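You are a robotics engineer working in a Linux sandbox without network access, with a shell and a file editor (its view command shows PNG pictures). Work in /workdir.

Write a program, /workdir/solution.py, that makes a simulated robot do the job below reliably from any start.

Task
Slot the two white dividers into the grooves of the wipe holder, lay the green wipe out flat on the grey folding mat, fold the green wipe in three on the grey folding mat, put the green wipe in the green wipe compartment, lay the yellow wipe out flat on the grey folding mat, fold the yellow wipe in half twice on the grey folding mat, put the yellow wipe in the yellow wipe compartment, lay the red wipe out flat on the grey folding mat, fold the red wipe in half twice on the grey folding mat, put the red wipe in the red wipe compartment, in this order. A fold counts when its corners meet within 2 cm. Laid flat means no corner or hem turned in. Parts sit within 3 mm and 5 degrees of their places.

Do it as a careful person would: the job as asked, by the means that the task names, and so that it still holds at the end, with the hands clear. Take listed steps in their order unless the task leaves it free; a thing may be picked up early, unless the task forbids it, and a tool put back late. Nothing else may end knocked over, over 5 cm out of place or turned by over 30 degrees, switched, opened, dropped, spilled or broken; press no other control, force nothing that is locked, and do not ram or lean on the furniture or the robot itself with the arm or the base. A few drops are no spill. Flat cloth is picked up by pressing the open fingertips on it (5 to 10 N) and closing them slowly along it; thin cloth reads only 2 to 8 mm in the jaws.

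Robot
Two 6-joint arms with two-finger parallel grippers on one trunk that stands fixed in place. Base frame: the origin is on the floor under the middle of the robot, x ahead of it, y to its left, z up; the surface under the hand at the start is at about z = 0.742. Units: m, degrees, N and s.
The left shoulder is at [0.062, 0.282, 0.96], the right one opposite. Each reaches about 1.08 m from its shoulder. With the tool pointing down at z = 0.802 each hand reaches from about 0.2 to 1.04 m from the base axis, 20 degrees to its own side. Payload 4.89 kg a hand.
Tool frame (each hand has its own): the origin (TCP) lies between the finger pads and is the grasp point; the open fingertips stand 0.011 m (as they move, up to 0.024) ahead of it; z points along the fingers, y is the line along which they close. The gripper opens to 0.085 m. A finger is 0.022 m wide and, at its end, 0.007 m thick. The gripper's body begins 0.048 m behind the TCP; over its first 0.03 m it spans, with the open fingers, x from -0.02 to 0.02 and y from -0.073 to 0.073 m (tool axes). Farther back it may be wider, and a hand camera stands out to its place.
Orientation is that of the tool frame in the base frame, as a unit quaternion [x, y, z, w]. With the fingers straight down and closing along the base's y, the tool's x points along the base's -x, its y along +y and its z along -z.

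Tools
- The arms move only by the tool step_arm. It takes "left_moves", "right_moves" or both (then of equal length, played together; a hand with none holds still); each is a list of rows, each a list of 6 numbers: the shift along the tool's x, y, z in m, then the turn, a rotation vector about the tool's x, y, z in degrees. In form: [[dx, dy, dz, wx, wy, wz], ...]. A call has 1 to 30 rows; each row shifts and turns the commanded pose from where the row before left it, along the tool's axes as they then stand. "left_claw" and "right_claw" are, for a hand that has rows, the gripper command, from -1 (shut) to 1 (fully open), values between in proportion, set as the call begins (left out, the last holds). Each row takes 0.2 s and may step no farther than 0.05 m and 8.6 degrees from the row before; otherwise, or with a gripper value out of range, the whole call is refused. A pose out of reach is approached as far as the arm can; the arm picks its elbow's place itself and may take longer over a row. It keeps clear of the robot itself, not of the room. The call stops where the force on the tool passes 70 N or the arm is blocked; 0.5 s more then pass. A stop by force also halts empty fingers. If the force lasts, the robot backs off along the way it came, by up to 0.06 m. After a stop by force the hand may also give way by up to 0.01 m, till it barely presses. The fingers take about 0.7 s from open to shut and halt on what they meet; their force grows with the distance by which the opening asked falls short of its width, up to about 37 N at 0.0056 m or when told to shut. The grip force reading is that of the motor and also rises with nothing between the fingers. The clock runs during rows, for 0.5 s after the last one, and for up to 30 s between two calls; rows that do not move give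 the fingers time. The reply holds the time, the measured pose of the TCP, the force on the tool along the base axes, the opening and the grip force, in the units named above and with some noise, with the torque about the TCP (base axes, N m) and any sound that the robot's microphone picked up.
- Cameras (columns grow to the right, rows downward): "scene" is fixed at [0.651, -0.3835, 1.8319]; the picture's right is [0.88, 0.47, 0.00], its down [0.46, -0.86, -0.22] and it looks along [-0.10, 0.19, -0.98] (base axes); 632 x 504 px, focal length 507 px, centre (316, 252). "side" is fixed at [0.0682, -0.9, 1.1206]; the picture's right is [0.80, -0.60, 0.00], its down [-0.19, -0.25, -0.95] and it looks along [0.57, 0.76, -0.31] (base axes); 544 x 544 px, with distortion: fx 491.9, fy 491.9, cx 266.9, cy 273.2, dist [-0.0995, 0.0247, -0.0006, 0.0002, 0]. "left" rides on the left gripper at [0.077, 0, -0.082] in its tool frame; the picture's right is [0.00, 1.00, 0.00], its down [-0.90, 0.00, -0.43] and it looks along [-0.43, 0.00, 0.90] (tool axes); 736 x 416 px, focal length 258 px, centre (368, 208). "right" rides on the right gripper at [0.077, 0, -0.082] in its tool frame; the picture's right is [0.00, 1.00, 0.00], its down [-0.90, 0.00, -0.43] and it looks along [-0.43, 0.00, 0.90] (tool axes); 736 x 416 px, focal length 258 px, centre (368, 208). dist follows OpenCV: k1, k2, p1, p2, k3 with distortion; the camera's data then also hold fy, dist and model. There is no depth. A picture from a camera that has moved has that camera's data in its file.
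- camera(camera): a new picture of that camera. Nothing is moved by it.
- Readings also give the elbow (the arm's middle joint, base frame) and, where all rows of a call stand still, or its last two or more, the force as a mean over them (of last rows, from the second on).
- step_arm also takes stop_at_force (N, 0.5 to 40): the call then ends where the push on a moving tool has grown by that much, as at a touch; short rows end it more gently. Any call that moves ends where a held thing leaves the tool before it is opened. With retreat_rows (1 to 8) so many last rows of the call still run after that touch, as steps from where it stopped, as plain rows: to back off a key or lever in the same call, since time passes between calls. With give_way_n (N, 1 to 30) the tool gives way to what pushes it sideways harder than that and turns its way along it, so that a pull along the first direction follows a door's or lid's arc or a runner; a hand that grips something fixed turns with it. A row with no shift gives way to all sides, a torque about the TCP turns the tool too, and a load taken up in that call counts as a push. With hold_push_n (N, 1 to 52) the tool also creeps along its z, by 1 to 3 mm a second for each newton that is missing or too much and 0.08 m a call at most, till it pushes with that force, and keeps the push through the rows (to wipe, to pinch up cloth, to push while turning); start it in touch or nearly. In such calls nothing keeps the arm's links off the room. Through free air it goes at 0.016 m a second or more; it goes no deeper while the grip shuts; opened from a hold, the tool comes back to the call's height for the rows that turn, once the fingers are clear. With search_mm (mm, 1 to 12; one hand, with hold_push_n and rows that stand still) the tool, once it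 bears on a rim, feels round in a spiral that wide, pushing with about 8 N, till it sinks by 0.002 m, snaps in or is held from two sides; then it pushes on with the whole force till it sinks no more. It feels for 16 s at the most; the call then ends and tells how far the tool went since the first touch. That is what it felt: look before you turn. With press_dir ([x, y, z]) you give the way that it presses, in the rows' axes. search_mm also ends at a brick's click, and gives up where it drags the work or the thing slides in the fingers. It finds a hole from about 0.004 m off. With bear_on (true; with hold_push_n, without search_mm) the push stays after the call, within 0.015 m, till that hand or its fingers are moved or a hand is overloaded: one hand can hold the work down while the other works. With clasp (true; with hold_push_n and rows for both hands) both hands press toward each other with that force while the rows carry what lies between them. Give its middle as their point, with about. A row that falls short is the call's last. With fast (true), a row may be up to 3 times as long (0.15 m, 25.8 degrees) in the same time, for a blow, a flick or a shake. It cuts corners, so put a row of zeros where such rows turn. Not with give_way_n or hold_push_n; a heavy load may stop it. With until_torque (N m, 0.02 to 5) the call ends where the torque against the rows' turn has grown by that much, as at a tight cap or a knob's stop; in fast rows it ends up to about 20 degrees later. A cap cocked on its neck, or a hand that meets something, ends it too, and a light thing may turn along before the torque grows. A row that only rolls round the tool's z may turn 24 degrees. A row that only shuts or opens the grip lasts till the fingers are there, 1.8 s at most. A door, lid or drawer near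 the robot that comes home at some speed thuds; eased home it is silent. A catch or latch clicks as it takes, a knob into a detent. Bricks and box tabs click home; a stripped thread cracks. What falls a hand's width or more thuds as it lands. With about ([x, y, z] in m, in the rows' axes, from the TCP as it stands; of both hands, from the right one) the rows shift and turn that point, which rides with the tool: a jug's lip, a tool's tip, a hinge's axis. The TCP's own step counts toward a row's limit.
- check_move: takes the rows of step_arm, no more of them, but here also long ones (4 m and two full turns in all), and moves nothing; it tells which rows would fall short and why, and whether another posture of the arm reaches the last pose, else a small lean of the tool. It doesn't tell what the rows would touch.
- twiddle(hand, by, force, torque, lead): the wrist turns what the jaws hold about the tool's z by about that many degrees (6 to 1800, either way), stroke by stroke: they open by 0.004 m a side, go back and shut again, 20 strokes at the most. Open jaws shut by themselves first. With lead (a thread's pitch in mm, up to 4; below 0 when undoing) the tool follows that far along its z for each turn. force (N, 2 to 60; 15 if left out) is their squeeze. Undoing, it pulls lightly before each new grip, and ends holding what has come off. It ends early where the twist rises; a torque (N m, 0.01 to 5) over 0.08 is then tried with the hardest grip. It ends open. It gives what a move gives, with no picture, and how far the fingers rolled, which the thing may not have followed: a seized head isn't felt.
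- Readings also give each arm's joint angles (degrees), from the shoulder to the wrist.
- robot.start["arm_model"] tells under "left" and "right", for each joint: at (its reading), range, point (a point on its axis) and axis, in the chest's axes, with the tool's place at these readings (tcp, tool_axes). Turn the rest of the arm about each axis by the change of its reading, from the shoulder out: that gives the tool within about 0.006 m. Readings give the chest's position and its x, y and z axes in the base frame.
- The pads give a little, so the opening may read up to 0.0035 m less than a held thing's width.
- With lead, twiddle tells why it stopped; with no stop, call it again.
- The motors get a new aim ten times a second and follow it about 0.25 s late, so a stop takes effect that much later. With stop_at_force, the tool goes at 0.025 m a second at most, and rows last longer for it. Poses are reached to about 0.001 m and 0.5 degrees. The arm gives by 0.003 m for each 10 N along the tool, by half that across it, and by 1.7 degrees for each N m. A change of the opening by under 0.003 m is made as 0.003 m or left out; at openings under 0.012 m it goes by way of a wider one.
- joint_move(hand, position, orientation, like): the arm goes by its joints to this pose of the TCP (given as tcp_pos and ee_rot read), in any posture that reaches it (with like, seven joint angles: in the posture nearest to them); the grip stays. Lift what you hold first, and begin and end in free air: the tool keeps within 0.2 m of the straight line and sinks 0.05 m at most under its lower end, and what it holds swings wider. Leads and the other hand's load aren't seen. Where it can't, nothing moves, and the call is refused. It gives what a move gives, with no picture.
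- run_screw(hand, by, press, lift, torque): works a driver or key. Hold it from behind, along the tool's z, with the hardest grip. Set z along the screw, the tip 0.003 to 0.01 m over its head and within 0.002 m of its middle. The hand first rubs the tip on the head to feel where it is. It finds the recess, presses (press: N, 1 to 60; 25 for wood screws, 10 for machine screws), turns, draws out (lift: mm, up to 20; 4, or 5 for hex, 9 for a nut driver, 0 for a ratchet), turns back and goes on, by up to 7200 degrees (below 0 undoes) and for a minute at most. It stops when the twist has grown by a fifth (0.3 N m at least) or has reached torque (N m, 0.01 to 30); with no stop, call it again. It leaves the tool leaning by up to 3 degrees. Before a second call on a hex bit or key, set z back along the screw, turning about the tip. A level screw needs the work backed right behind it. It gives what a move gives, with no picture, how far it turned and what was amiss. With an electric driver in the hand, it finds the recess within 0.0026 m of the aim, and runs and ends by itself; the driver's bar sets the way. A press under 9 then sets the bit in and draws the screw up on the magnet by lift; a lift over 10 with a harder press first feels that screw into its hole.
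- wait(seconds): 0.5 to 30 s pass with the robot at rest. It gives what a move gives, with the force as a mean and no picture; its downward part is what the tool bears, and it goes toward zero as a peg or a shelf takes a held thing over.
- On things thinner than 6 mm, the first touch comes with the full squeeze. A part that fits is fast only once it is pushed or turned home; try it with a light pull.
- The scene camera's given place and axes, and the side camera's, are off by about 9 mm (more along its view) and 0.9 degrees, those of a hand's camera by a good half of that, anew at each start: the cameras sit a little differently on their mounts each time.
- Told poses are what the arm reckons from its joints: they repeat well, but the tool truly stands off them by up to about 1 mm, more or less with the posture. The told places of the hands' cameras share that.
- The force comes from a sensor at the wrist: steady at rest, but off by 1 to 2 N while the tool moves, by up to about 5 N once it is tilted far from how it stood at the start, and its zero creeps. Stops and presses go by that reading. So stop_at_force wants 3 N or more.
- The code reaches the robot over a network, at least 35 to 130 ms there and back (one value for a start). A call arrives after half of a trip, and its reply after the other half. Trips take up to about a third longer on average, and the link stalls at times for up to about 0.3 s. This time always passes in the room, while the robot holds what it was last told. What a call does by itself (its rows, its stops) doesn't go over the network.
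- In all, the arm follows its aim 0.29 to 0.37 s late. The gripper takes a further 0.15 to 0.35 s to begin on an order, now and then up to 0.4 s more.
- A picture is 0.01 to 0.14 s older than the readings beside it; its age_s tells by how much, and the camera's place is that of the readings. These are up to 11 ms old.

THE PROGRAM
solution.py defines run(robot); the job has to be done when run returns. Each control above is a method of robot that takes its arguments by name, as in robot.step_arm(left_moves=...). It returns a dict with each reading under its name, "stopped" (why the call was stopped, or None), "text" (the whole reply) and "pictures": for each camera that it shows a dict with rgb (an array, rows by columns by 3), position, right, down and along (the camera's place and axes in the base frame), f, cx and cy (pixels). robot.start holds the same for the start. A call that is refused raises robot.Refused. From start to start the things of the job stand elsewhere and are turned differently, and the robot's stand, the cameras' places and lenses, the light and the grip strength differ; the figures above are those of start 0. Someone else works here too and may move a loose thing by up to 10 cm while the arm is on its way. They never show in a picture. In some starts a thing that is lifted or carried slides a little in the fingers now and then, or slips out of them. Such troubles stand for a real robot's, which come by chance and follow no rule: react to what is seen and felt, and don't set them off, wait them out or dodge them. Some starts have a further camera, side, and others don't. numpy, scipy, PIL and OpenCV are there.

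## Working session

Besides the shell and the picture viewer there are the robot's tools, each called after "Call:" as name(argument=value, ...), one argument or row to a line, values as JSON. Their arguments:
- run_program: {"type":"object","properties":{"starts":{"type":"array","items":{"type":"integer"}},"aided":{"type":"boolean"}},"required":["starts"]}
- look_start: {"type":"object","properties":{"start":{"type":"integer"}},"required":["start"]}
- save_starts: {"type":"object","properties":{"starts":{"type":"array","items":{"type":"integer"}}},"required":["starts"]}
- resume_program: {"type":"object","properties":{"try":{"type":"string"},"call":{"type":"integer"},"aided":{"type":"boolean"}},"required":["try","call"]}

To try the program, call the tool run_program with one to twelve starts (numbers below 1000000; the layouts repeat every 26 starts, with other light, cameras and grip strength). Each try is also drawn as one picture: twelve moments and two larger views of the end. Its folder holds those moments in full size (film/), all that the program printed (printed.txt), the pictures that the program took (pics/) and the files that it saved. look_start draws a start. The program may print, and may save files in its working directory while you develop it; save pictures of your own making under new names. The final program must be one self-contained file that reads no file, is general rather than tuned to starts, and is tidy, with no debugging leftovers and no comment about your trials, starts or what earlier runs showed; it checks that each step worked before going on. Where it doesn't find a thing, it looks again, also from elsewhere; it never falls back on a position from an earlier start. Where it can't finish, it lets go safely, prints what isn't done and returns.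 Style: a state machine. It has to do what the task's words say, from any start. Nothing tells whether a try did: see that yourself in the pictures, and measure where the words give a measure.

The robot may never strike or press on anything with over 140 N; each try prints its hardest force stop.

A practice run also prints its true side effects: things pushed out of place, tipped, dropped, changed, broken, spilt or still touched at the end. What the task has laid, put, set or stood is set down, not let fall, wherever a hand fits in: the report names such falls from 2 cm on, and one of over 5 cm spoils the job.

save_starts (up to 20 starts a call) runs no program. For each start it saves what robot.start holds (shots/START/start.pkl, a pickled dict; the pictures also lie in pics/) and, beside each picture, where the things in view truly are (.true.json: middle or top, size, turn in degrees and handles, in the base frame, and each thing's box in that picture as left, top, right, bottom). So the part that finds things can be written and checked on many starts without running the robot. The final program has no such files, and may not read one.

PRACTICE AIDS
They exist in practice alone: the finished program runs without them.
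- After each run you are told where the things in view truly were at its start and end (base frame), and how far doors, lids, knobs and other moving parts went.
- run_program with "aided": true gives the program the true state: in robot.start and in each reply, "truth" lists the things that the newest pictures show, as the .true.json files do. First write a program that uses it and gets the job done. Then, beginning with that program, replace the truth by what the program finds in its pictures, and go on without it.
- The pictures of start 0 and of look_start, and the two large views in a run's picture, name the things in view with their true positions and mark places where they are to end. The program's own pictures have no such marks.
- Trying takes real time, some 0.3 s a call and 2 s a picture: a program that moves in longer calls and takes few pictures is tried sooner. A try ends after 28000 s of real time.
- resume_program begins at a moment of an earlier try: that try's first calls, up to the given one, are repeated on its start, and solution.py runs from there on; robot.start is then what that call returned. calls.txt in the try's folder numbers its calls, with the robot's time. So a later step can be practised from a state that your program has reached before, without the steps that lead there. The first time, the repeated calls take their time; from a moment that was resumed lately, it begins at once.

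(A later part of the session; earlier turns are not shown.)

View /workdir/tmp/v.png

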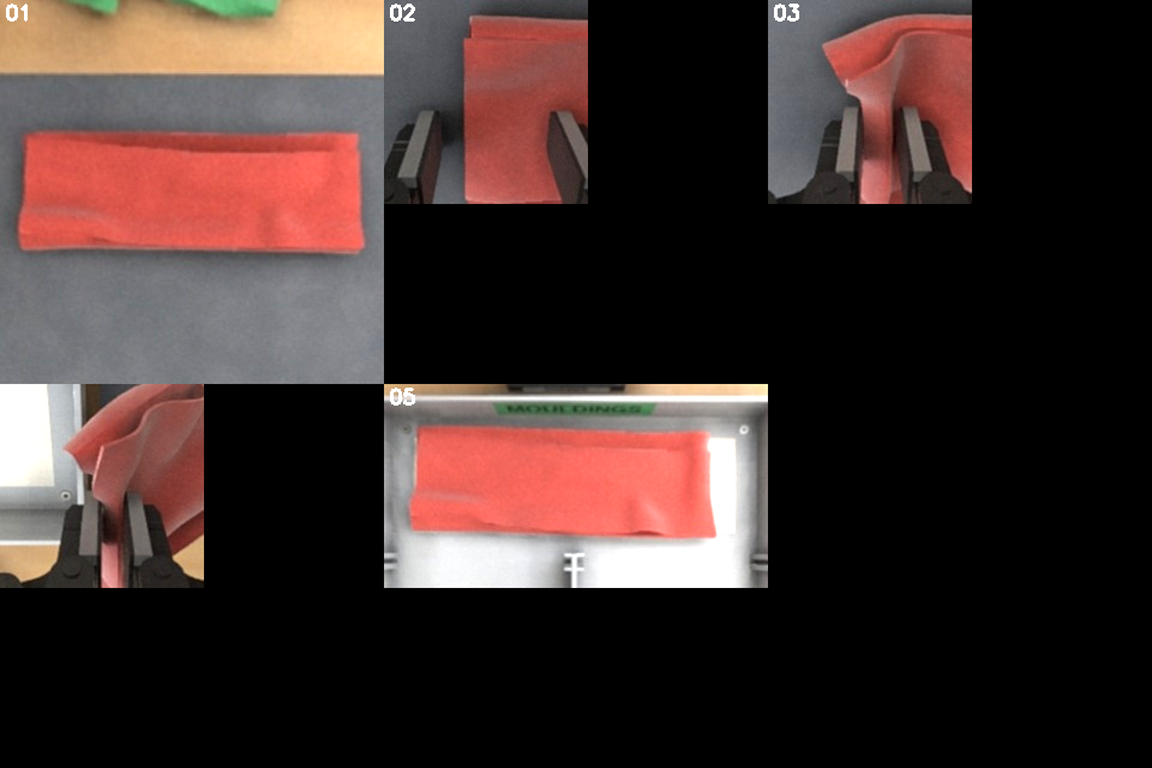

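```bash
cd /workdir; wc -l src/*.py; cat src/a_head.py src/dbg.py src/b_motion.py
```

```text
   57 src/a_head.py
  171 src/b_motion.py
  113 src/c_camera.py
  161 src/d_survey.py
   66 src/dbg.py
  110 src/e_cell.py
  164 src/f_dividers.py
  123 src/g_shape.py
  283 src/h_cloth.py
  204 src/i_flat.py
  141 src/j_fold.py
  179 src/k_job.py
 1772 total
"""Slots two dividers into a wipe holder, then flattens, folds and stows three wipes."""
from collections import Counter
from dataclasses import dataclass, replace
from enum import Enum, auto

import cv2
import numpy as np
from scipy import ndimage
from scipy.optimize import least_squares
from scipy.spatial.transform import Rotation

HANDS = ("left", "right")
SIDE = {"left": 1.0, "right": -1.0}
OTHER = {"left": "right", "right": "left"}
UP = np.array([0.0, 0.0, 1.0])


class StepFailed(Exception):
    """A step did not give the result that it should."""


class FoldSpoiled(StepFailed):
    """A step has pulled the layers of a wipe apart."""


def unit(v):
    v = np.asarray(v, float)
    return v / max(np.linalg.norm(v), 1e-9)


def dist(a, b):
    return float(np.linalg.norm(np.asarray(a) - np.asarray(b)))


def perp(v):
    return np.array([-v[1], v[0]])


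def cross(a, b):
    return a[0] * b[1] - a[1] * b[0]


def heading(v):
    return float(np.degrees(np.arctan2(v[1], v[0])))


def toward(degrees):
    return np.array([np.cos(np.radians(degrees)), np.sin(np.radians(degrees))])


def wrap(degrees, period=360.0):
    return (degrees + period / 2) % period - period / 2


def at(xy, z):
    return np.array([xy[0], xy[1], z], float)


import time, pickle, os, sys, json  #DBG
np.set_printoptions(precision=4, suppress=True, linewidth=200)
T0 = time.time()
def log(*a):
    with open('log.txt', 'a') as f: print(f'[{time.time()-T0:5.0f}]', *a, file=f)
NCALL = [0]
def dbg_move(arms, part, t_real, t_sim, options):
    L = arms.reading
    for t in L.get('truth') or []:
        if t['name'].endswith('wipe'): TRUTH[t['name']] = t
    s = ' '.join(f"{h[0]} {L[h+'_tcp_pos']} e{1000*dist(L[h+'_tcp_pos'],part[h][-1].pos):.0f} F{L[h+'_force']} o{L[h+'_opening']}" for h in part)
    extra = [l for l in L['text'].split('\n') if not (l.startswith(('t:', 'left_', 'right_', 'chest', 'truth')) or 'joints allow' in l)]
    log(f"  t={L['t']:.1f} ({L['t']-t_sim:.1f}s, real {time.time()-t_real:.1f})", s, options or '', (L['stopped'] or '')[:110], [e[:200] for e in extra if not L['stopped'] or e[:30] not in L['stopped']] or '')
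def truth_of(reply, name):
    return [t for t in (reply.get('truth') or []) if t['name'] == name]
def save_img(name, rgb):
    cv2.imwrite(name + '.jpg', np.ascontiguousarray(rgb[..., ::-1]), [cv2.IMWRITE_JPEG_QUALITY, 92])
def save_pkl(name, obj):
    pickle.dump(obj, open(name + '.pkl', 'wb'))
TRUTH = {}
NLOOK = [0]
def dbg_look(cell, view, reply):
    NLOOK[0] += 1
    TRUTH.pop('white divider', None)
    for t in reply.get('truth') or []:
        if t['name'] == 'white divider': TRUTH.setdefault(t['name'], []).append(t)
        else: TRUTH[t['name']] = t
    pic = dict(view.picture); pic['rgb'] = np.asarray(reply['pictures'][view.name]['rgb'])
    save_pkl(f'look{NLOOK[0]:03d}_{view.name}', {'pic': pic, 'name': view.name, 'error': cell.errors[view.name], 'gains': cell.gains[view.name], 'truth': dict(TRUTH), 'mat': cell.mat and (cell.mat.origin, cell.mat.turn), 'holder': cell.holder and (cell.holder.origin, cell.holder.turn), 't': cell.arms.reading['t']})
    log('look', NLOOK[0], view.name)
def dbg_wipe(cell, colour, tag):
    t = TRUTH.get(colour + ' wipe')
    if t:
        c = np.array(t['own_corners'])
        log('TRUTH', tag, colour, 'open', t['lies_open'], 'top', t['top_z'], 'sides', [round(dist(c[i], c[(i+1) % 4]), 3) for i in range(4)], (c - at(cell.mat.origin, 0.741)).round(3).tolist())
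def guarded(f):
    def g(robot):
        try: f(robot)
        except Exception:
            import traceback; log(traceback.format_exc()); print('EXC', traceback.format_exc()[-200:])
    return g
NSNAP = [0]
def snap(robot, hand, crop=True):
    p = np.asarray(robot.camera(camera=hand)['pictures'][hand]['rgb']); NSNAP[0] += 1
    save_img(f'snap{NSNAP[0]:02d}', p[110:340, 208:528] if crop is True else p[crop] if crop else p)
P = dict(hold=0.018, inset=0.025, second=0.016, aside=0.002, beyond1=0.002, beyond2=0.0, beyond3=0.006, least=0.0035, spine=0.010, unload=0.0025, long=True, drop2=0.0015, push2=10.0, gbite=0.036, looks=60, redo=True, rise2=0.28, least_lean=27, green_inset=0.04)
def start_number():
    try: return int(os.getcwd().split('start')[-1])
    except ValueError: return 0
def dbg_fold(cell, colour, tag):
    t = TRUTH.get(colour + ' wipe')
    if not t: return
    c = 1000 * (np.array(t['own_corners']) - at(cell.mat.origin, 0.741))
    d = c[:, None] - c[None]; d2 = np.linalg.norm(d[..., :2], axis=-1); d3 = np.linalg.norm(d, axis=-1)
    near = (d2 < 45)
    log('TRUE', tag, colour[0], t['lies_open'], ' '.join('%.0f,%.0f,%.0f' % tuple(p) for p in c), 'max2d %.0f 3d %.0f' % (d2[near].max(), d3[near].max()) if near.sum() > 4 else '')
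def dbg_hang(cloth, hand, tag):
    tip = cloth.arms.measured(hand).tip
    for t in cloth.arms.reading.get('truth') or []:
        if t['name'].endswith('wipe') and t['name'][:-5] == P.get('colour'):
            log('HANG', tag, ' '.join('%.0f,%.0f,%.0f' % tuple(p) for p in 1000 * (np.array(t['own_corners']) - tip)))
def dbg_now(cell, colour, tag):
    for t in cell.arms.reading.get('truth') or []:
        if t['name'].endswith('wipe'): TRUTH[t['name']] = t
    dbg_fold(cell, colour, tag)

# ---------------------------------------------------------------- arms

FULL_OPENING = 0.085
TIP = 0.024                 # fingertips ahead of the TCP with the jaws nearly shut
FINGER = 0.007              # thickness of a fingertip
TOOL_LENGTH = 0.242         # wrist centre to TCP
WRIST_LINK = 0.100
WRIST_OFFSET = 0.134        # wrist centre beside the plane of the arm
ARM_SPAN = 0.812            # upper arm and forearm, almost stretched


@dataclass(frozen=True)
class Pose:
    """A TCP pose. The hand camera faces along `yaw`; `lean` is the horizontal
    direction in which the fingers point, its length their angle from the vertical."""
    pos: np.ndarray
    yaw: float = 0.0
    lean: tuple = (0.0, 0.0)

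    @property
    def axes(self):
        tilt = Rotation.from_rotvec([self.lean[1], -self.lean[0], 0.0], degrees=True)
        turn = Rotation.from_euler("z", self.yaw, degrees=True)
        return (tilt * turn).as_matrix() @ np.diag([-1.0, 1.0, -1.0])

    @property
    def tip(self):
        return self.pos + TIP * self.axes[:, 2]

    @staticmethod
    def with_tip(tip, yaw=0.0, lean=(0.0, 0.0)):
        pose = Pose(np.asarray(tip, float), yaw, tuple(lean))
        return pose.shifted(-TIP * pose.axes[:, 2])

    @staticmethod
    def from_axes(pos, axes, near_yaw):
        z = axes[:, 2]
        lean = unit(z[:2]) * np.degrees(np.arccos(np.clip(-z[2], -1, 1)))
        turn = Pose(pos, 0.0, lean).axes.T @ axes
        yaw = -np.degrees(np.arctan2(turn[1, 0], turn[0, 0]))
        return Pose(np.array(pos, float), near_yaw + wrap(yaw - near_yaw), tuple(lean))

    def shifted(self, by):
        return replace(self, pos=self.pos + np.asarray(by, float))

    def raised(self, by):
        return self.shifted(by * UP)

    def at_height(self, z):
        return replace(self, pos=at(self.pos, z))

    def blend(self, other, t):
        lean = (1 - t) * np.asarray(self.lean) + t * np.asarray(other.lean)
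        return Pose((1 - t) * self.pos + t * other.pos, (1 - t) * self.yaw + t * other.yaw, tuple(lean))

    def angle_to(self, other):
        return float(np.hypot(self.yaw - other.yaw, dist(self.lean, other.lean)))


def eased(poses, rows):
    if rows == 1:
        return poses
    table = np.array([[*p.pos, p.yaw, *p.lean] for p in poses])
    table = np.pad(table, ((rows - 1, rows - 1), (0, 0)), mode="edge")
    means = np.lib.stride_tricks.sliding_window_view(table, rows, axis=0).mean(axis=-1)
    return [Pose(m[:3], m[3], tuple(m[4:])) for m in means]


def claw_for(opening):
    return float(np.clip(2 * opening / FULL_OPENING - 1, -1, 1))


class Arms:
    """Turns paths of poses into step_arm calls and keeps track of the commanded poses."""

    def __init__(self, robot):
        self.robot = robot
        self.reading = robot.start
        chest = np.array(robot.start["chest position"])
        self.shoulder = {h: chest + robot.start["arm_model"][h]["point"][0] for h in HANDS}
        self.aim = {h: self.measured(h) for h in HANDS}

    def measured(self, hand):
        axes = Rotation.from_quat(self.reading[hand + "_ee_rot"]).as_matrix()
        joints = self.reading[hand + "_joint angles"]
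        return Pose.from_axes(self.reading[hand + "_tcp_pos"], axes, SIDE[hand] * (joints[-1] - joints[0]))

    def opening(self, hand):
        return self.reading[hand + "_opening"]

    def force(self, hand):
        return np.array(self.reading.get(hand + "_mean force", self.reading[hand + "_force"]))

    def links(self, hand, pose):
        """The wrist centre, the end of the forearm and the heading of the arm's plane."""
        z = pose.axes[:, 2]
        centre = pose.pos - TOOL_LENGTH * z
        out = (centre - self.shoulder[hand])[:2]
        offset = np.degrees(np.arcsin(min(1.0, WRIST_OFFSET / np.linalg.norm(out))))
        azimuth = heading(out) + SIDE[hand] * offset
        normal = at(perp(toward(azimuth)), 0.0)
        forearm_end = centre - WRIST_LINK * unit(np.cross(z, normal)) + SIDE[hand] * WRIST_OFFSET * normal
        return centre, forearm_end, azimuth

    def spare_reach(self, hand, pose):
        """How far the pose is inside the arm's reach (m); below zero it is out of reach."""
        _, forearm_end, azimuth = self.links(hand, pose)
        span = dist(forearm_end, self.shoulder[hand])
        return min(ARM_SPAN - span, span - 0.17, (165.0 - abs(pose.yaw - azimuth)) / 100)

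    def within_reach(self, hand, pose, level=False, spare=0.012):
        """The pose, leaned outward about the fingertips as far as the reach asks for.
        With `level` it leans only about the closing line, so both fingertips stay equally high."""
        out = unit((pose.pos - self.shoulder[hand])[:2])
        if level:
            out = toward(pose.yaw) * np.sign(out @ toward(pose.yaw))
        tries = [Pose.with_tip(pose.tip, pose.yaw, np.asarray(pose.lean) + angle * out) for angle in range(0, 46, 3)]
        fitting = [p for p in tries if self.spare_reach(hand, p) >= spare]
        return fitting[0] if fitting else max(tries, key=lambda p: self.spare_reach(hand, p))

    def move(self, paths, step=0.048, opening=None, rest=0, ease=1, **options):
        """Leads one or both hands through their poses; returns why it was stopped, or None.
        `ease` spreads each change of speed over so many rows, which keeps a hanging cloth from swinging."""
        paths = {h: [p] if isinstance(p, Pose) else list(p) for h, p in paths.items()}
        turn_step = 24.0 if options.get("fast") else 8.3
        poses = {h: [self.aim[h]] for h in paths}
        for goals in zip(*paths.values()):
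            legs = [(h, poses[h][-1], goal) for h, goal in zip(paths, goals)]
            count = max(max(dist(a.pos, b.pos) / step, a.angle_to(b) / turn_step) for _, a, b in legs)
            count = max(1, int(np.ceil(count)))
            for h, a, b in legs:
                poses[h] += [a.blend(b, k / count) for k in range(1, count + 1)]
        for h in paths:
            poses[h] = eased(poses[h], ease) + [poses[h][-1]] * rest
        total = len(next(iter(poses.values()))) - 1
        for first in range(0, total, 30):
            part = {h: poses[h][first:first + 31] for h in paths}
            call = {h + "_moves": [self._row(a, b) for a, b in zip(p, p[1:])] for h, p in part.items()}
            if opening is not None:
                call.update({h + "_claw": claw_for(opening) for h in paths})
            t_real, t_sim = time.time(), self.reading["t"]  #DBG
            self.reading = self.robot.step_arm(**call, **options)
            dbg_move(self, part, t_real, t_sim, options)  #DBG
            for h in paths:
                self._track(h, part[h][-1], pressing=bool(options.keys() & {"hold_push_n", "stop_at_force"}))
            if self.reading["stopped"]:
                return self.reading["stopped"]
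        return None

    def grip(self, hands, opening, rest=0, **options):
        return self.move({h: self.aim[h] for h in hands}, opening=opening, rest=rest, **options)

    def wait(self, seconds):
        self.reading = self.robot.wait(seconds=seconds)

    def _track(self, hand, wanted, pressing):
        """Where the arm did not get to its aim, the robot goes on from where the tool stands."""
        actual = self.measured(hand)
        if pressing:
            along = actual.axes[:, 2]
            actual = actual.shifted(0.0003 * max(0.0, -self.force(hand) @ along) * along)
        arrived = dist(actual.pos, wanted.pos) < 0.0012 and actual.angle_to(wanted) < 0.7
        self.aim[hand] = wanted if arrived else actual

    @staticmethod
    def _row(a, b):
        shift = a.axes.T @ (b.pos - a.pos)
        turn = Rotation.from_matrix(a.axes.T @ b.axes).as_rotvec(degrees=True)
        return [round(float(v), 6) for v in (*shift, *turn)]
```

```bash
cd /workdir; cat src/c_camera.py src/e_cell.py src/g_shape.py
```

```text
# ---------------------------------------------------------------- cameras

MAT_Z = 0.741
CELL = 0.001                # metres per pixel of a top view
FINGER_SHADE = np.array([(0, 416), (0, 400), (175, 325), (250, 247), (292, 247), (292, 300), (262, 380),
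                         (474, 380), (444, 300), (444, 247), (492, 247), (565, 325), (736, 400), (736, 416)])


class View:
    """A picture with its camera. `error` holds the camera's shift and turn on its mount,
    in its own axes, and the share by which its focal length is off."""

    def __init__(self, name, picture, error):
        self.name, self.picture, self.rgb = name, picture, np.asarray(picture["rgb"])
        told = np.column_stack([picture[k] for k in ("right", "down", "along")])
        self.axes = told @ Rotation.from_rotvec(error[3:6]).as_matrix()
        self.position = np.asarray(picture["position"]) + told @ error[:3]
        self.centre = np.array([picture["cx"], picture["cy"]]) - 0.5
        self.focal = picture["f"] * (1 + error[6])

    def with_error(self, error):
        return View(self.name, self.picture, error)

    def project(self, points):
        local = (np.asarray(points) - self.position) @ self.axes
        return self.centre + self.focal * local[..., :2] / np.maximum(local[..., 2:], 1e-3)

    def rays(self, pixels):
        flat = (np.asarray(pixels, float) - self.centre) / self.focal
        return np.concatenate([flat, np.ones_like(flat[..., :1])], axis=-1) @ self.axes.T

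    def on_plane(self, pixels, z):
        rays = self.rays(pixels)
        return self.position + rays * (np.asarray(z)[..., None] - self.position[2]) / rays[..., 2:]

    def clear(self):
        """1 where the picture shows the room, 0 where the hand's own fingers are."""
        mask = np.ones(self.rgb.shape[:2], np.float32)
        if self.name in HANDS:
            cv2.fillPoly(mask, [FINGER_SHADE.astype(np.int32)], 0.0)
            if self.picture.get("opening", FULL_OPENING) < 0.08:
                mask[228:, 250:492] = 0.0
        return mask

    def sample(self, image, points):
        pixels = self.project(points).astype(np.float32)
        return cv2.remap(np.asarray(image, np.float32), pixels[..., 0], pixels[..., 1], cv2.INTER_LINEAR)


@dataclass(frozen=True)
class Frame:
    """A place and a turn (degrees) on the table."""
    origin: np.ndarray
    turn: float = 0.0

    def direction(self, local):
        local = np.asarray(local, float)
        return local[..., :1] * toward(self.turn) + local[..., 1:2] * toward(self.turn + 90)

    def place(self, local):
        return self.origin + self.direction(local)

    def local(self, points):
        shift = np.asarray(points)[..., :2] - self.origin
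        return np.stack([shift @ toward(self.turn), shift @ toward(self.turn + 90)], axis=-1)


class TopView:
    """A picture redrawn as seen from straight above; columns run along x and rows along y."""

    def __init__(self, view, middle, half, z=MAT_Z, cell=CELL):
        self.view, self.cell = view, cell
        self.corner = np.asarray(middle, float)[:2] - half
        steps = np.arange(int(2 * half / cell)) * cell
        x, y = np.meshgrid(self.corner[0] + steps, self.corner[1] + steps)
        self.grid = np.dstack([x, y, np.full_like(x, z)])
        self.rgb = view.sample(view.rgb, self.grid)
        self.seen = view.sample(view.clear(), self.grid) > 0.99

    def to_table(self, pixels):
        return self.corner + np.asarray(pixels, float) * self.cell

    def to_pixels(self, points):
        return (np.asarray(points)[..., :2] - self.corner) / self.cell

    def covered_by(self, frame, half_size):
        return np.all(np.abs(frame.local(self.grid)) <= half_size, axis=-1)


def lifted(points, z):
    points = np.asarray(points, float)
    return np.concatenate([points, np.full_like(points[..., :1], z)], axis=-1)


def rectangle(middle, half_size):
    return np.asarray(middle) + np.array([(-1, -1), (1, -1), (1, 1), (-1, 1)]) * np.asarray(half_size)


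def find_edges(view, image, points, outward, z, reach, contrast):
    """Looks along `outward` from each point for a rise of the image; gives the pixels and which were found."""
    steps = np.linspace(-reach, reach, 2 * int(reach / 0.0004) + 1)
    lines = lifted(points[:, None] + outward[:, None] * steps[:, None], z)
    profile = view.sample(image, lines)
    slope = ndimage.gaussian_filter1d(profile, 2.5, axis=1, order=1, mode="nearest")
    best = np.clip(slope.argmax(axis=1), 1, len(steps) - 2)
    rows = np.arange(len(points))
    before, peak, after = (slope[rows, best + k] for k in (-1, 0, 1))
    offset = steps[best] + (steps[1] - steps[0]) * 0.5 * (after - before) / np.maximum(2 * peak - before - after, 1e-6)
    rise = profile[rows, np.minimum(best + 6, len(steps) - 1)] - profile[rows, np.maximum(best - 6, 0)]
    found = (view.sample(view.clear(), lines).min(axis=1) > 0.99) & (rise > contrast) & (np.abs(offset) < reach)
    return view.project(lifted(points + outward * offset[:, None], z)), found


# ---------------------------------------------------------------- the work cell

TRAVEL_Z = 0.90             # a TCP at this height clears everything on the table


class Cell:
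    """The arms and the cameras, with what is known of the holder and the mat."""

    def __init__(self, robot):
        self.robot = robot
        self.arms = Arms(robot)
        self.errors = {name: np.zeros(7) for name in ("scene", *HANDS)}
        self.gains = {name: np.ones(3) for name in self.errors}
        self.holder = self.mat = None

    def look(self, camera):
        reply = self.robot.camera(camera=camera)
        picture = dict(reply["pictures"][camera])
        picture["rgb"] = np.asarray(picture["rgb"], np.float32) * self.gains[camera].astype(np.float32)
        if camera in HANDS:
            picture["opening"] = self.arms.opening(camera)
        view = View(camera, picture, self.errors[camera])
        dbg_look(self, view, reply)  #DBG
        return view

    def travel(self, goals, opening=FULL_OPENING):
        """Takes empty hands to their goals, by way of a height that is clear."""
        arms = self.arms
        low = {h: arms.aim[h].raised(max(0.0, TRAVEL_Z - 0.04 - arms.aim[h].pos[2])) for h in goals}
        if any(dist(low[h].pos, arms.aim[h].pos) > 0.02 for h in goals):
            arms.move({h: arms.within_reach(h, low[h]) for h in goals}, step=0.1, fast=True)
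        paths = {}
        for h, goal in goals.items():
            over = [p.at_height(max(p.pos[2], TRAVEL_Z)) for p in (arms.aim[h], goal)]
            paths[h] = [arms.within_reach(h, p) for p in over] + [goal]
        for _ in range(2):
            arms.move(paths, step=0.13, opening=opening, fast=True)
            if all(dist(arms.measured(h).pos, goals[h].pos) < 0.008 for h in goals):
                return
            paths = goals
        raise StepFailed("a hand did not get to its place")

    def parked(self, hand):
        """A pose beside the mat, out of the other hand's way."""
        middle = self.mat.origin if self.mat else (0.55, 0.0)
        return Pose(np.array([0.48, middle[1] + SIDE[hand] * 0.42, 1.05]))

    def viewpoint(self, hand, target, height, yaw=0.0, z=MAT_Z):
        """The pose whose camera, `height` above the target, has it in the middle of its clear field."""
        shift = 0.077 - 0.19 * height
        pose = Pose(at(np.asarray(target)[:2] + shift * toward(yaw), z + height - 0.082), yaw)
        return self.arms.within_reach(hand, pose)

    def look_at(self, hand, target, height, yaw=0.0):
        """A picture from above the target, with the other hand out of the way."""
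        self.travel({hand: self.viewpoint(hand, target, height, yaw), OTHER[hand]: self.parked(OTHER[hand])})
        return self.look(hand)

    def survey(self):
        """Finds the holder and the mat, and calibrates the cameras on their edges."""
        self.travel({h: self.parked(h) for h in HANDS})
        views = self._first_sight()
        holder, mat = self.holder, self.mat
        rounds = [(mat.origin, 0.45, 0.0, holder.place((-0.03, 0.0)), 0.36, 0.0),
                  (mat.place((0.0, -0.08)), 0.30, -80.0, holder.place((-0.01, -0.08)), 0.24, -90.0),
                  (mat.place((-0.04, 0.06)), 0.26, 60.0, holder.place((-0.01, -0.02)), 0.22, 90.0)]
        for left_target, left_height, left_yaw, right_target, right_height, right_yaw in rounds:
            self.travel({"left": self.viewpoint("left", left_target, left_height, left_yaw),
                         "right": self.viewpoint("right", right_target, right_height, right_yaw)})
            views += [self.look(h) for h in HANDS]
        holder = find_holder(views[-5]) or holder
        mat = find_mat(views[-6]) or mat
        sightings = []
        for view in views:
            guesses = (self.holder, self.mat) if view.name == "scene" else (holder, mat)
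            for marks, guess in zip((HOLDER_MARKS, MAT_MARKS), guesses):
                _, pixels, found = marks.trace(view, guess)
                if found.sum() >= 12:
                    sightings.append((view, marks, pixels, found))
        holder, mat, errors, misfit = adjust(sightings, holder, mat)
        log('survey', holder, mat, {k: (v * 1000).round(1).tolist() for k, v in errors.items()}, misfit, [(v.name[0], int(f.sum())) for v, _, _, f in sightings])  #DBG
        if misfit > 0.001 or not set(HANDS) <= set(errors):
            raise StepFailed("the pictures of the holder and the mat do not agree")
        self.holder, self.mat = holder, mat
        self.errors.update(errors)
        for name in self.gains:
            self._balance([v.with_error(self.errors[name]) for v in views if v.name == name])

    def _first_sight(self):
        """A rough idea of the holder and the mat: from the scene camera, else from the hands'."""
        views = [self.look("scene")]
        self.holder, self.mat = find_holder(views[0]), find_mat(views[0])
        if self.holder and self.mat:
            return views
        for hand, y in (("right", -0.35), ("right", -0.1), ("left", 0.1), ("left", 0.35)):
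            view = self.look_at(hand, (0.6, y), 0.5)
            self.holder, self.mat = self.holder or find_holder(view), self.mat or find_mat(view)
            if self.holder and self.mat:
                return []
        raise StepFailed("the holder or the mat was not found")

    def _balance(self, views):
        """Takes out a camera's colour cast, with the grey mat as the reference."""
        tops = [TopView(view, self.mat.origin, 0.15, cell=0.005) for view in views]
        grey = np.concatenate([top.rgb[top.seen] for top in tops] or [np.zeros((0, 3))])
        if len(grey) > 200:
            grey = np.median(grey, axis=0)
            self.gains[views[0].name] *= grey.mean() / grey * MAT_TINT


# ---------------------------------------------------------------- the outline of a wipe

WIPE_SIDE = 0.275


@dataclass
class Corner:
    """A point of an outline where two straight stretches meet."""
    point: np.ndarray
    edges: tuple            # unit vectors along the two stretches, away from the point
    lengths: tuple          # how far each of them stays straight
    angle: float
    blunt: float            # how far the outline stays behind the point


def line_through(points):
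    middle = points.mean(axis=0)
    along = np.linalg.svd(points - middle, full_matrices=False)[2][0]
    return middle, along * np.sign(along @ (points[-1] - points[0]))


def meeting(first, second):
    (p, u), (q, v) = first, second
    return p + u * cross(q - p, v) / cross(u, v)


class Shape:
    """The outline of a wipe on the table, anticlockwise, with a point every millimetre."""

    def __init__(self, outline):
        outline = ndimage.gaussian_filter1d(np.asarray(outline, float), 1.5, axis=0, mode="wrap")
        if cv2.contourArea(outline.astype(np.float32), oriented=True) < 0:
            outline = outline[::-1]
        loop = np.vstack([outline, outline[:1]])
        run = np.r_[0.0, np.cumsum(np.linalg.norm(np.diff(loop, axis=0), axis=1))]
        steps = np.arange(0.0, run[-1], 0.001)
        self.points = np.c_[np.interp(steps, run, loop[:, 0]), np.interp(steps, run, loop[:, 1])]
        self._millimetres = (1000 * self.points).astype(np.float32)
        moments = cv2.moments(self._millimetres)
        self.area = moments["m00"] * 1e-6
        self.middle = np.array([moments["m10"], moments["m01"]]) / moments["m00"] / 1000

    def depth(self, point):
        """How far the point is inside the outline; below zero it is outside."""
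        return cv2.pointPolygonTest(self._millimetres, tuple(1000.0 * np.asarray(point[:2])), True) / 1000

    def stretch(self, index, first, last):
        """The points from `first` to `last` millimetres on from a point; negative counts backward."""
        way = 1 if last >= first else -1
        return self.points[(index + np.arange(first, last + way, way)) % len(self.points)]

    def inward(self, index, span=12):
        ends = self.stretch(index, -span, span)
        return perp(unit(ends[-1] - ends[0]))

    def corners(self):
        before = self.points - np.roll(self.points, 20, axis=0)
        after = np.roll(self.points, -20, axis=0) - self.points
        bend = np.degrees(np.arctan2(cross(before.T, after.T), (before * after).sum(axis=1)))
        peaks = np.flatnonzero((bend > 35) & (bend == ndimage.maximum_filter1d(bend, 41, mode="wrap")))
        corners = []
        for index in peaks:
            lines = [line_through(self.stretch(index, 10 * way, 50 * way)) for way in (1, -1)]
            angle = np.degrees(np.arccos(np.clip(lines[0][1] @ lines[1][1], -1, 1)))
            if 25 < angle < 140:
                point = meeting(*lines)
                reaches = [self._straight(index, way, point) for way in (1, -1)]
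                corners.append(Corner(point, tuple(line[1] for line in lines), tuple(reaches), angle, -self.depth(point)))
        return corners

    def frame_corners(self):
        """The corners, anticlockwise, of the quadrilateral that the middle parts of four sides make."""
        corners = cv2.boxPoints(cv2.minAreaRect(self._millimetres)) / 1000.0
        if cross(corners[1] - corners[0], corners[2] - corners[1]) < 0:
            corners = corners[::-1]
        for band in (0.03, 0.012):
            lines = []
            for a, b in zip(corners, np.roll(corners, -1, axis=0)):
                along, aside = (self.points - a) @ unit(b - a) / dist(a, b), cross(unit(b - a), (self.points - a).T)
                chosen = np.flatnonzero((np.abs(along - 0.5) < 0.36) & (np.abs(aside) < band))
                lines.append(line_through(self.points[chosen]) if len(chosen) > 20 else (a, unit(b - a)))
            corners = np.array([meeting(lines[k - 1], lines[k]) for k in range(4)])
        return corners

    def _straight(self, index, way, start):
        length = 0.0
        for last in range(30, 300, 5):
            points = self.stretch(index, 8 * way, last * way)
            sway = cross(unit(points[-1] - start), (points - start).T)
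            if np.abs(sway).max() > 0.004 + 0.02 * last / 1000:
                break
            length = dist(points[-1], start)
        return length


def wipe_mask(top, colour):
    smooth = cv2.GaussianBlur(top.rgb, (0, 0), 0.001 / top.cell)
    return colour_mask(smooth, colour, {"green": 0.2, "yellow": 0.36, "red": 0.3}[colour]) & top.seen


def wipe_shape(view, colour, holder, near, half=0.36, z=MAT_Z):
    """The outline of a wipe, and whether all of it is in view; or (None, False)."""
    top = TopView(view, near, half, z, cell=CELL if half < 0.4 else 2 * CELL)
    speck = 0.0021 / top.cell
    mask = opened(closed(opened(wipe_mask(top, colour), speck), 2 * speck), speck)
    label = top.covered_by(Frame(holder.place(LABELS[colour]), holder.turn), np.add(LABEL_HALF, 0.012))
    for outline in outlines(mask)[:3]:
        if (filled(outline, mask.shape) & ~label).sum() * top.cell ** 2 > 0.003:
            border = grown(~np.pad(top.seen, 1), 3)[1:-1, 1:-1]
            cut = border[outline[:, 1].astype(int), outline[:, 0].astype(int)].mean()
            return Shape(top.to_table(outline)), cut < 0.01
    return None, False


def has_moved(view, colour, shape):
    """Whether a close picture shows bare ground where the wipe was."""
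    top = TopView(view, shape.middle, 0.25, cell=0.003)
    inside = ~grown(~filled(top.to_pixels(shape.points), top.seen.shape), 5) & ~grown(~top.seen, 6)
    inside &= np.linalg.norm(top.grid[..., :2] - view.position[:2], axis=-1) < 0.16
    bare = inside & ~wipe_mask(top, colour)
    log('moved?', int(inside.sum()), int(bare.sum()))  #DBG
    return bare.sum() > max(60, 0.15 * inside.sum())
```

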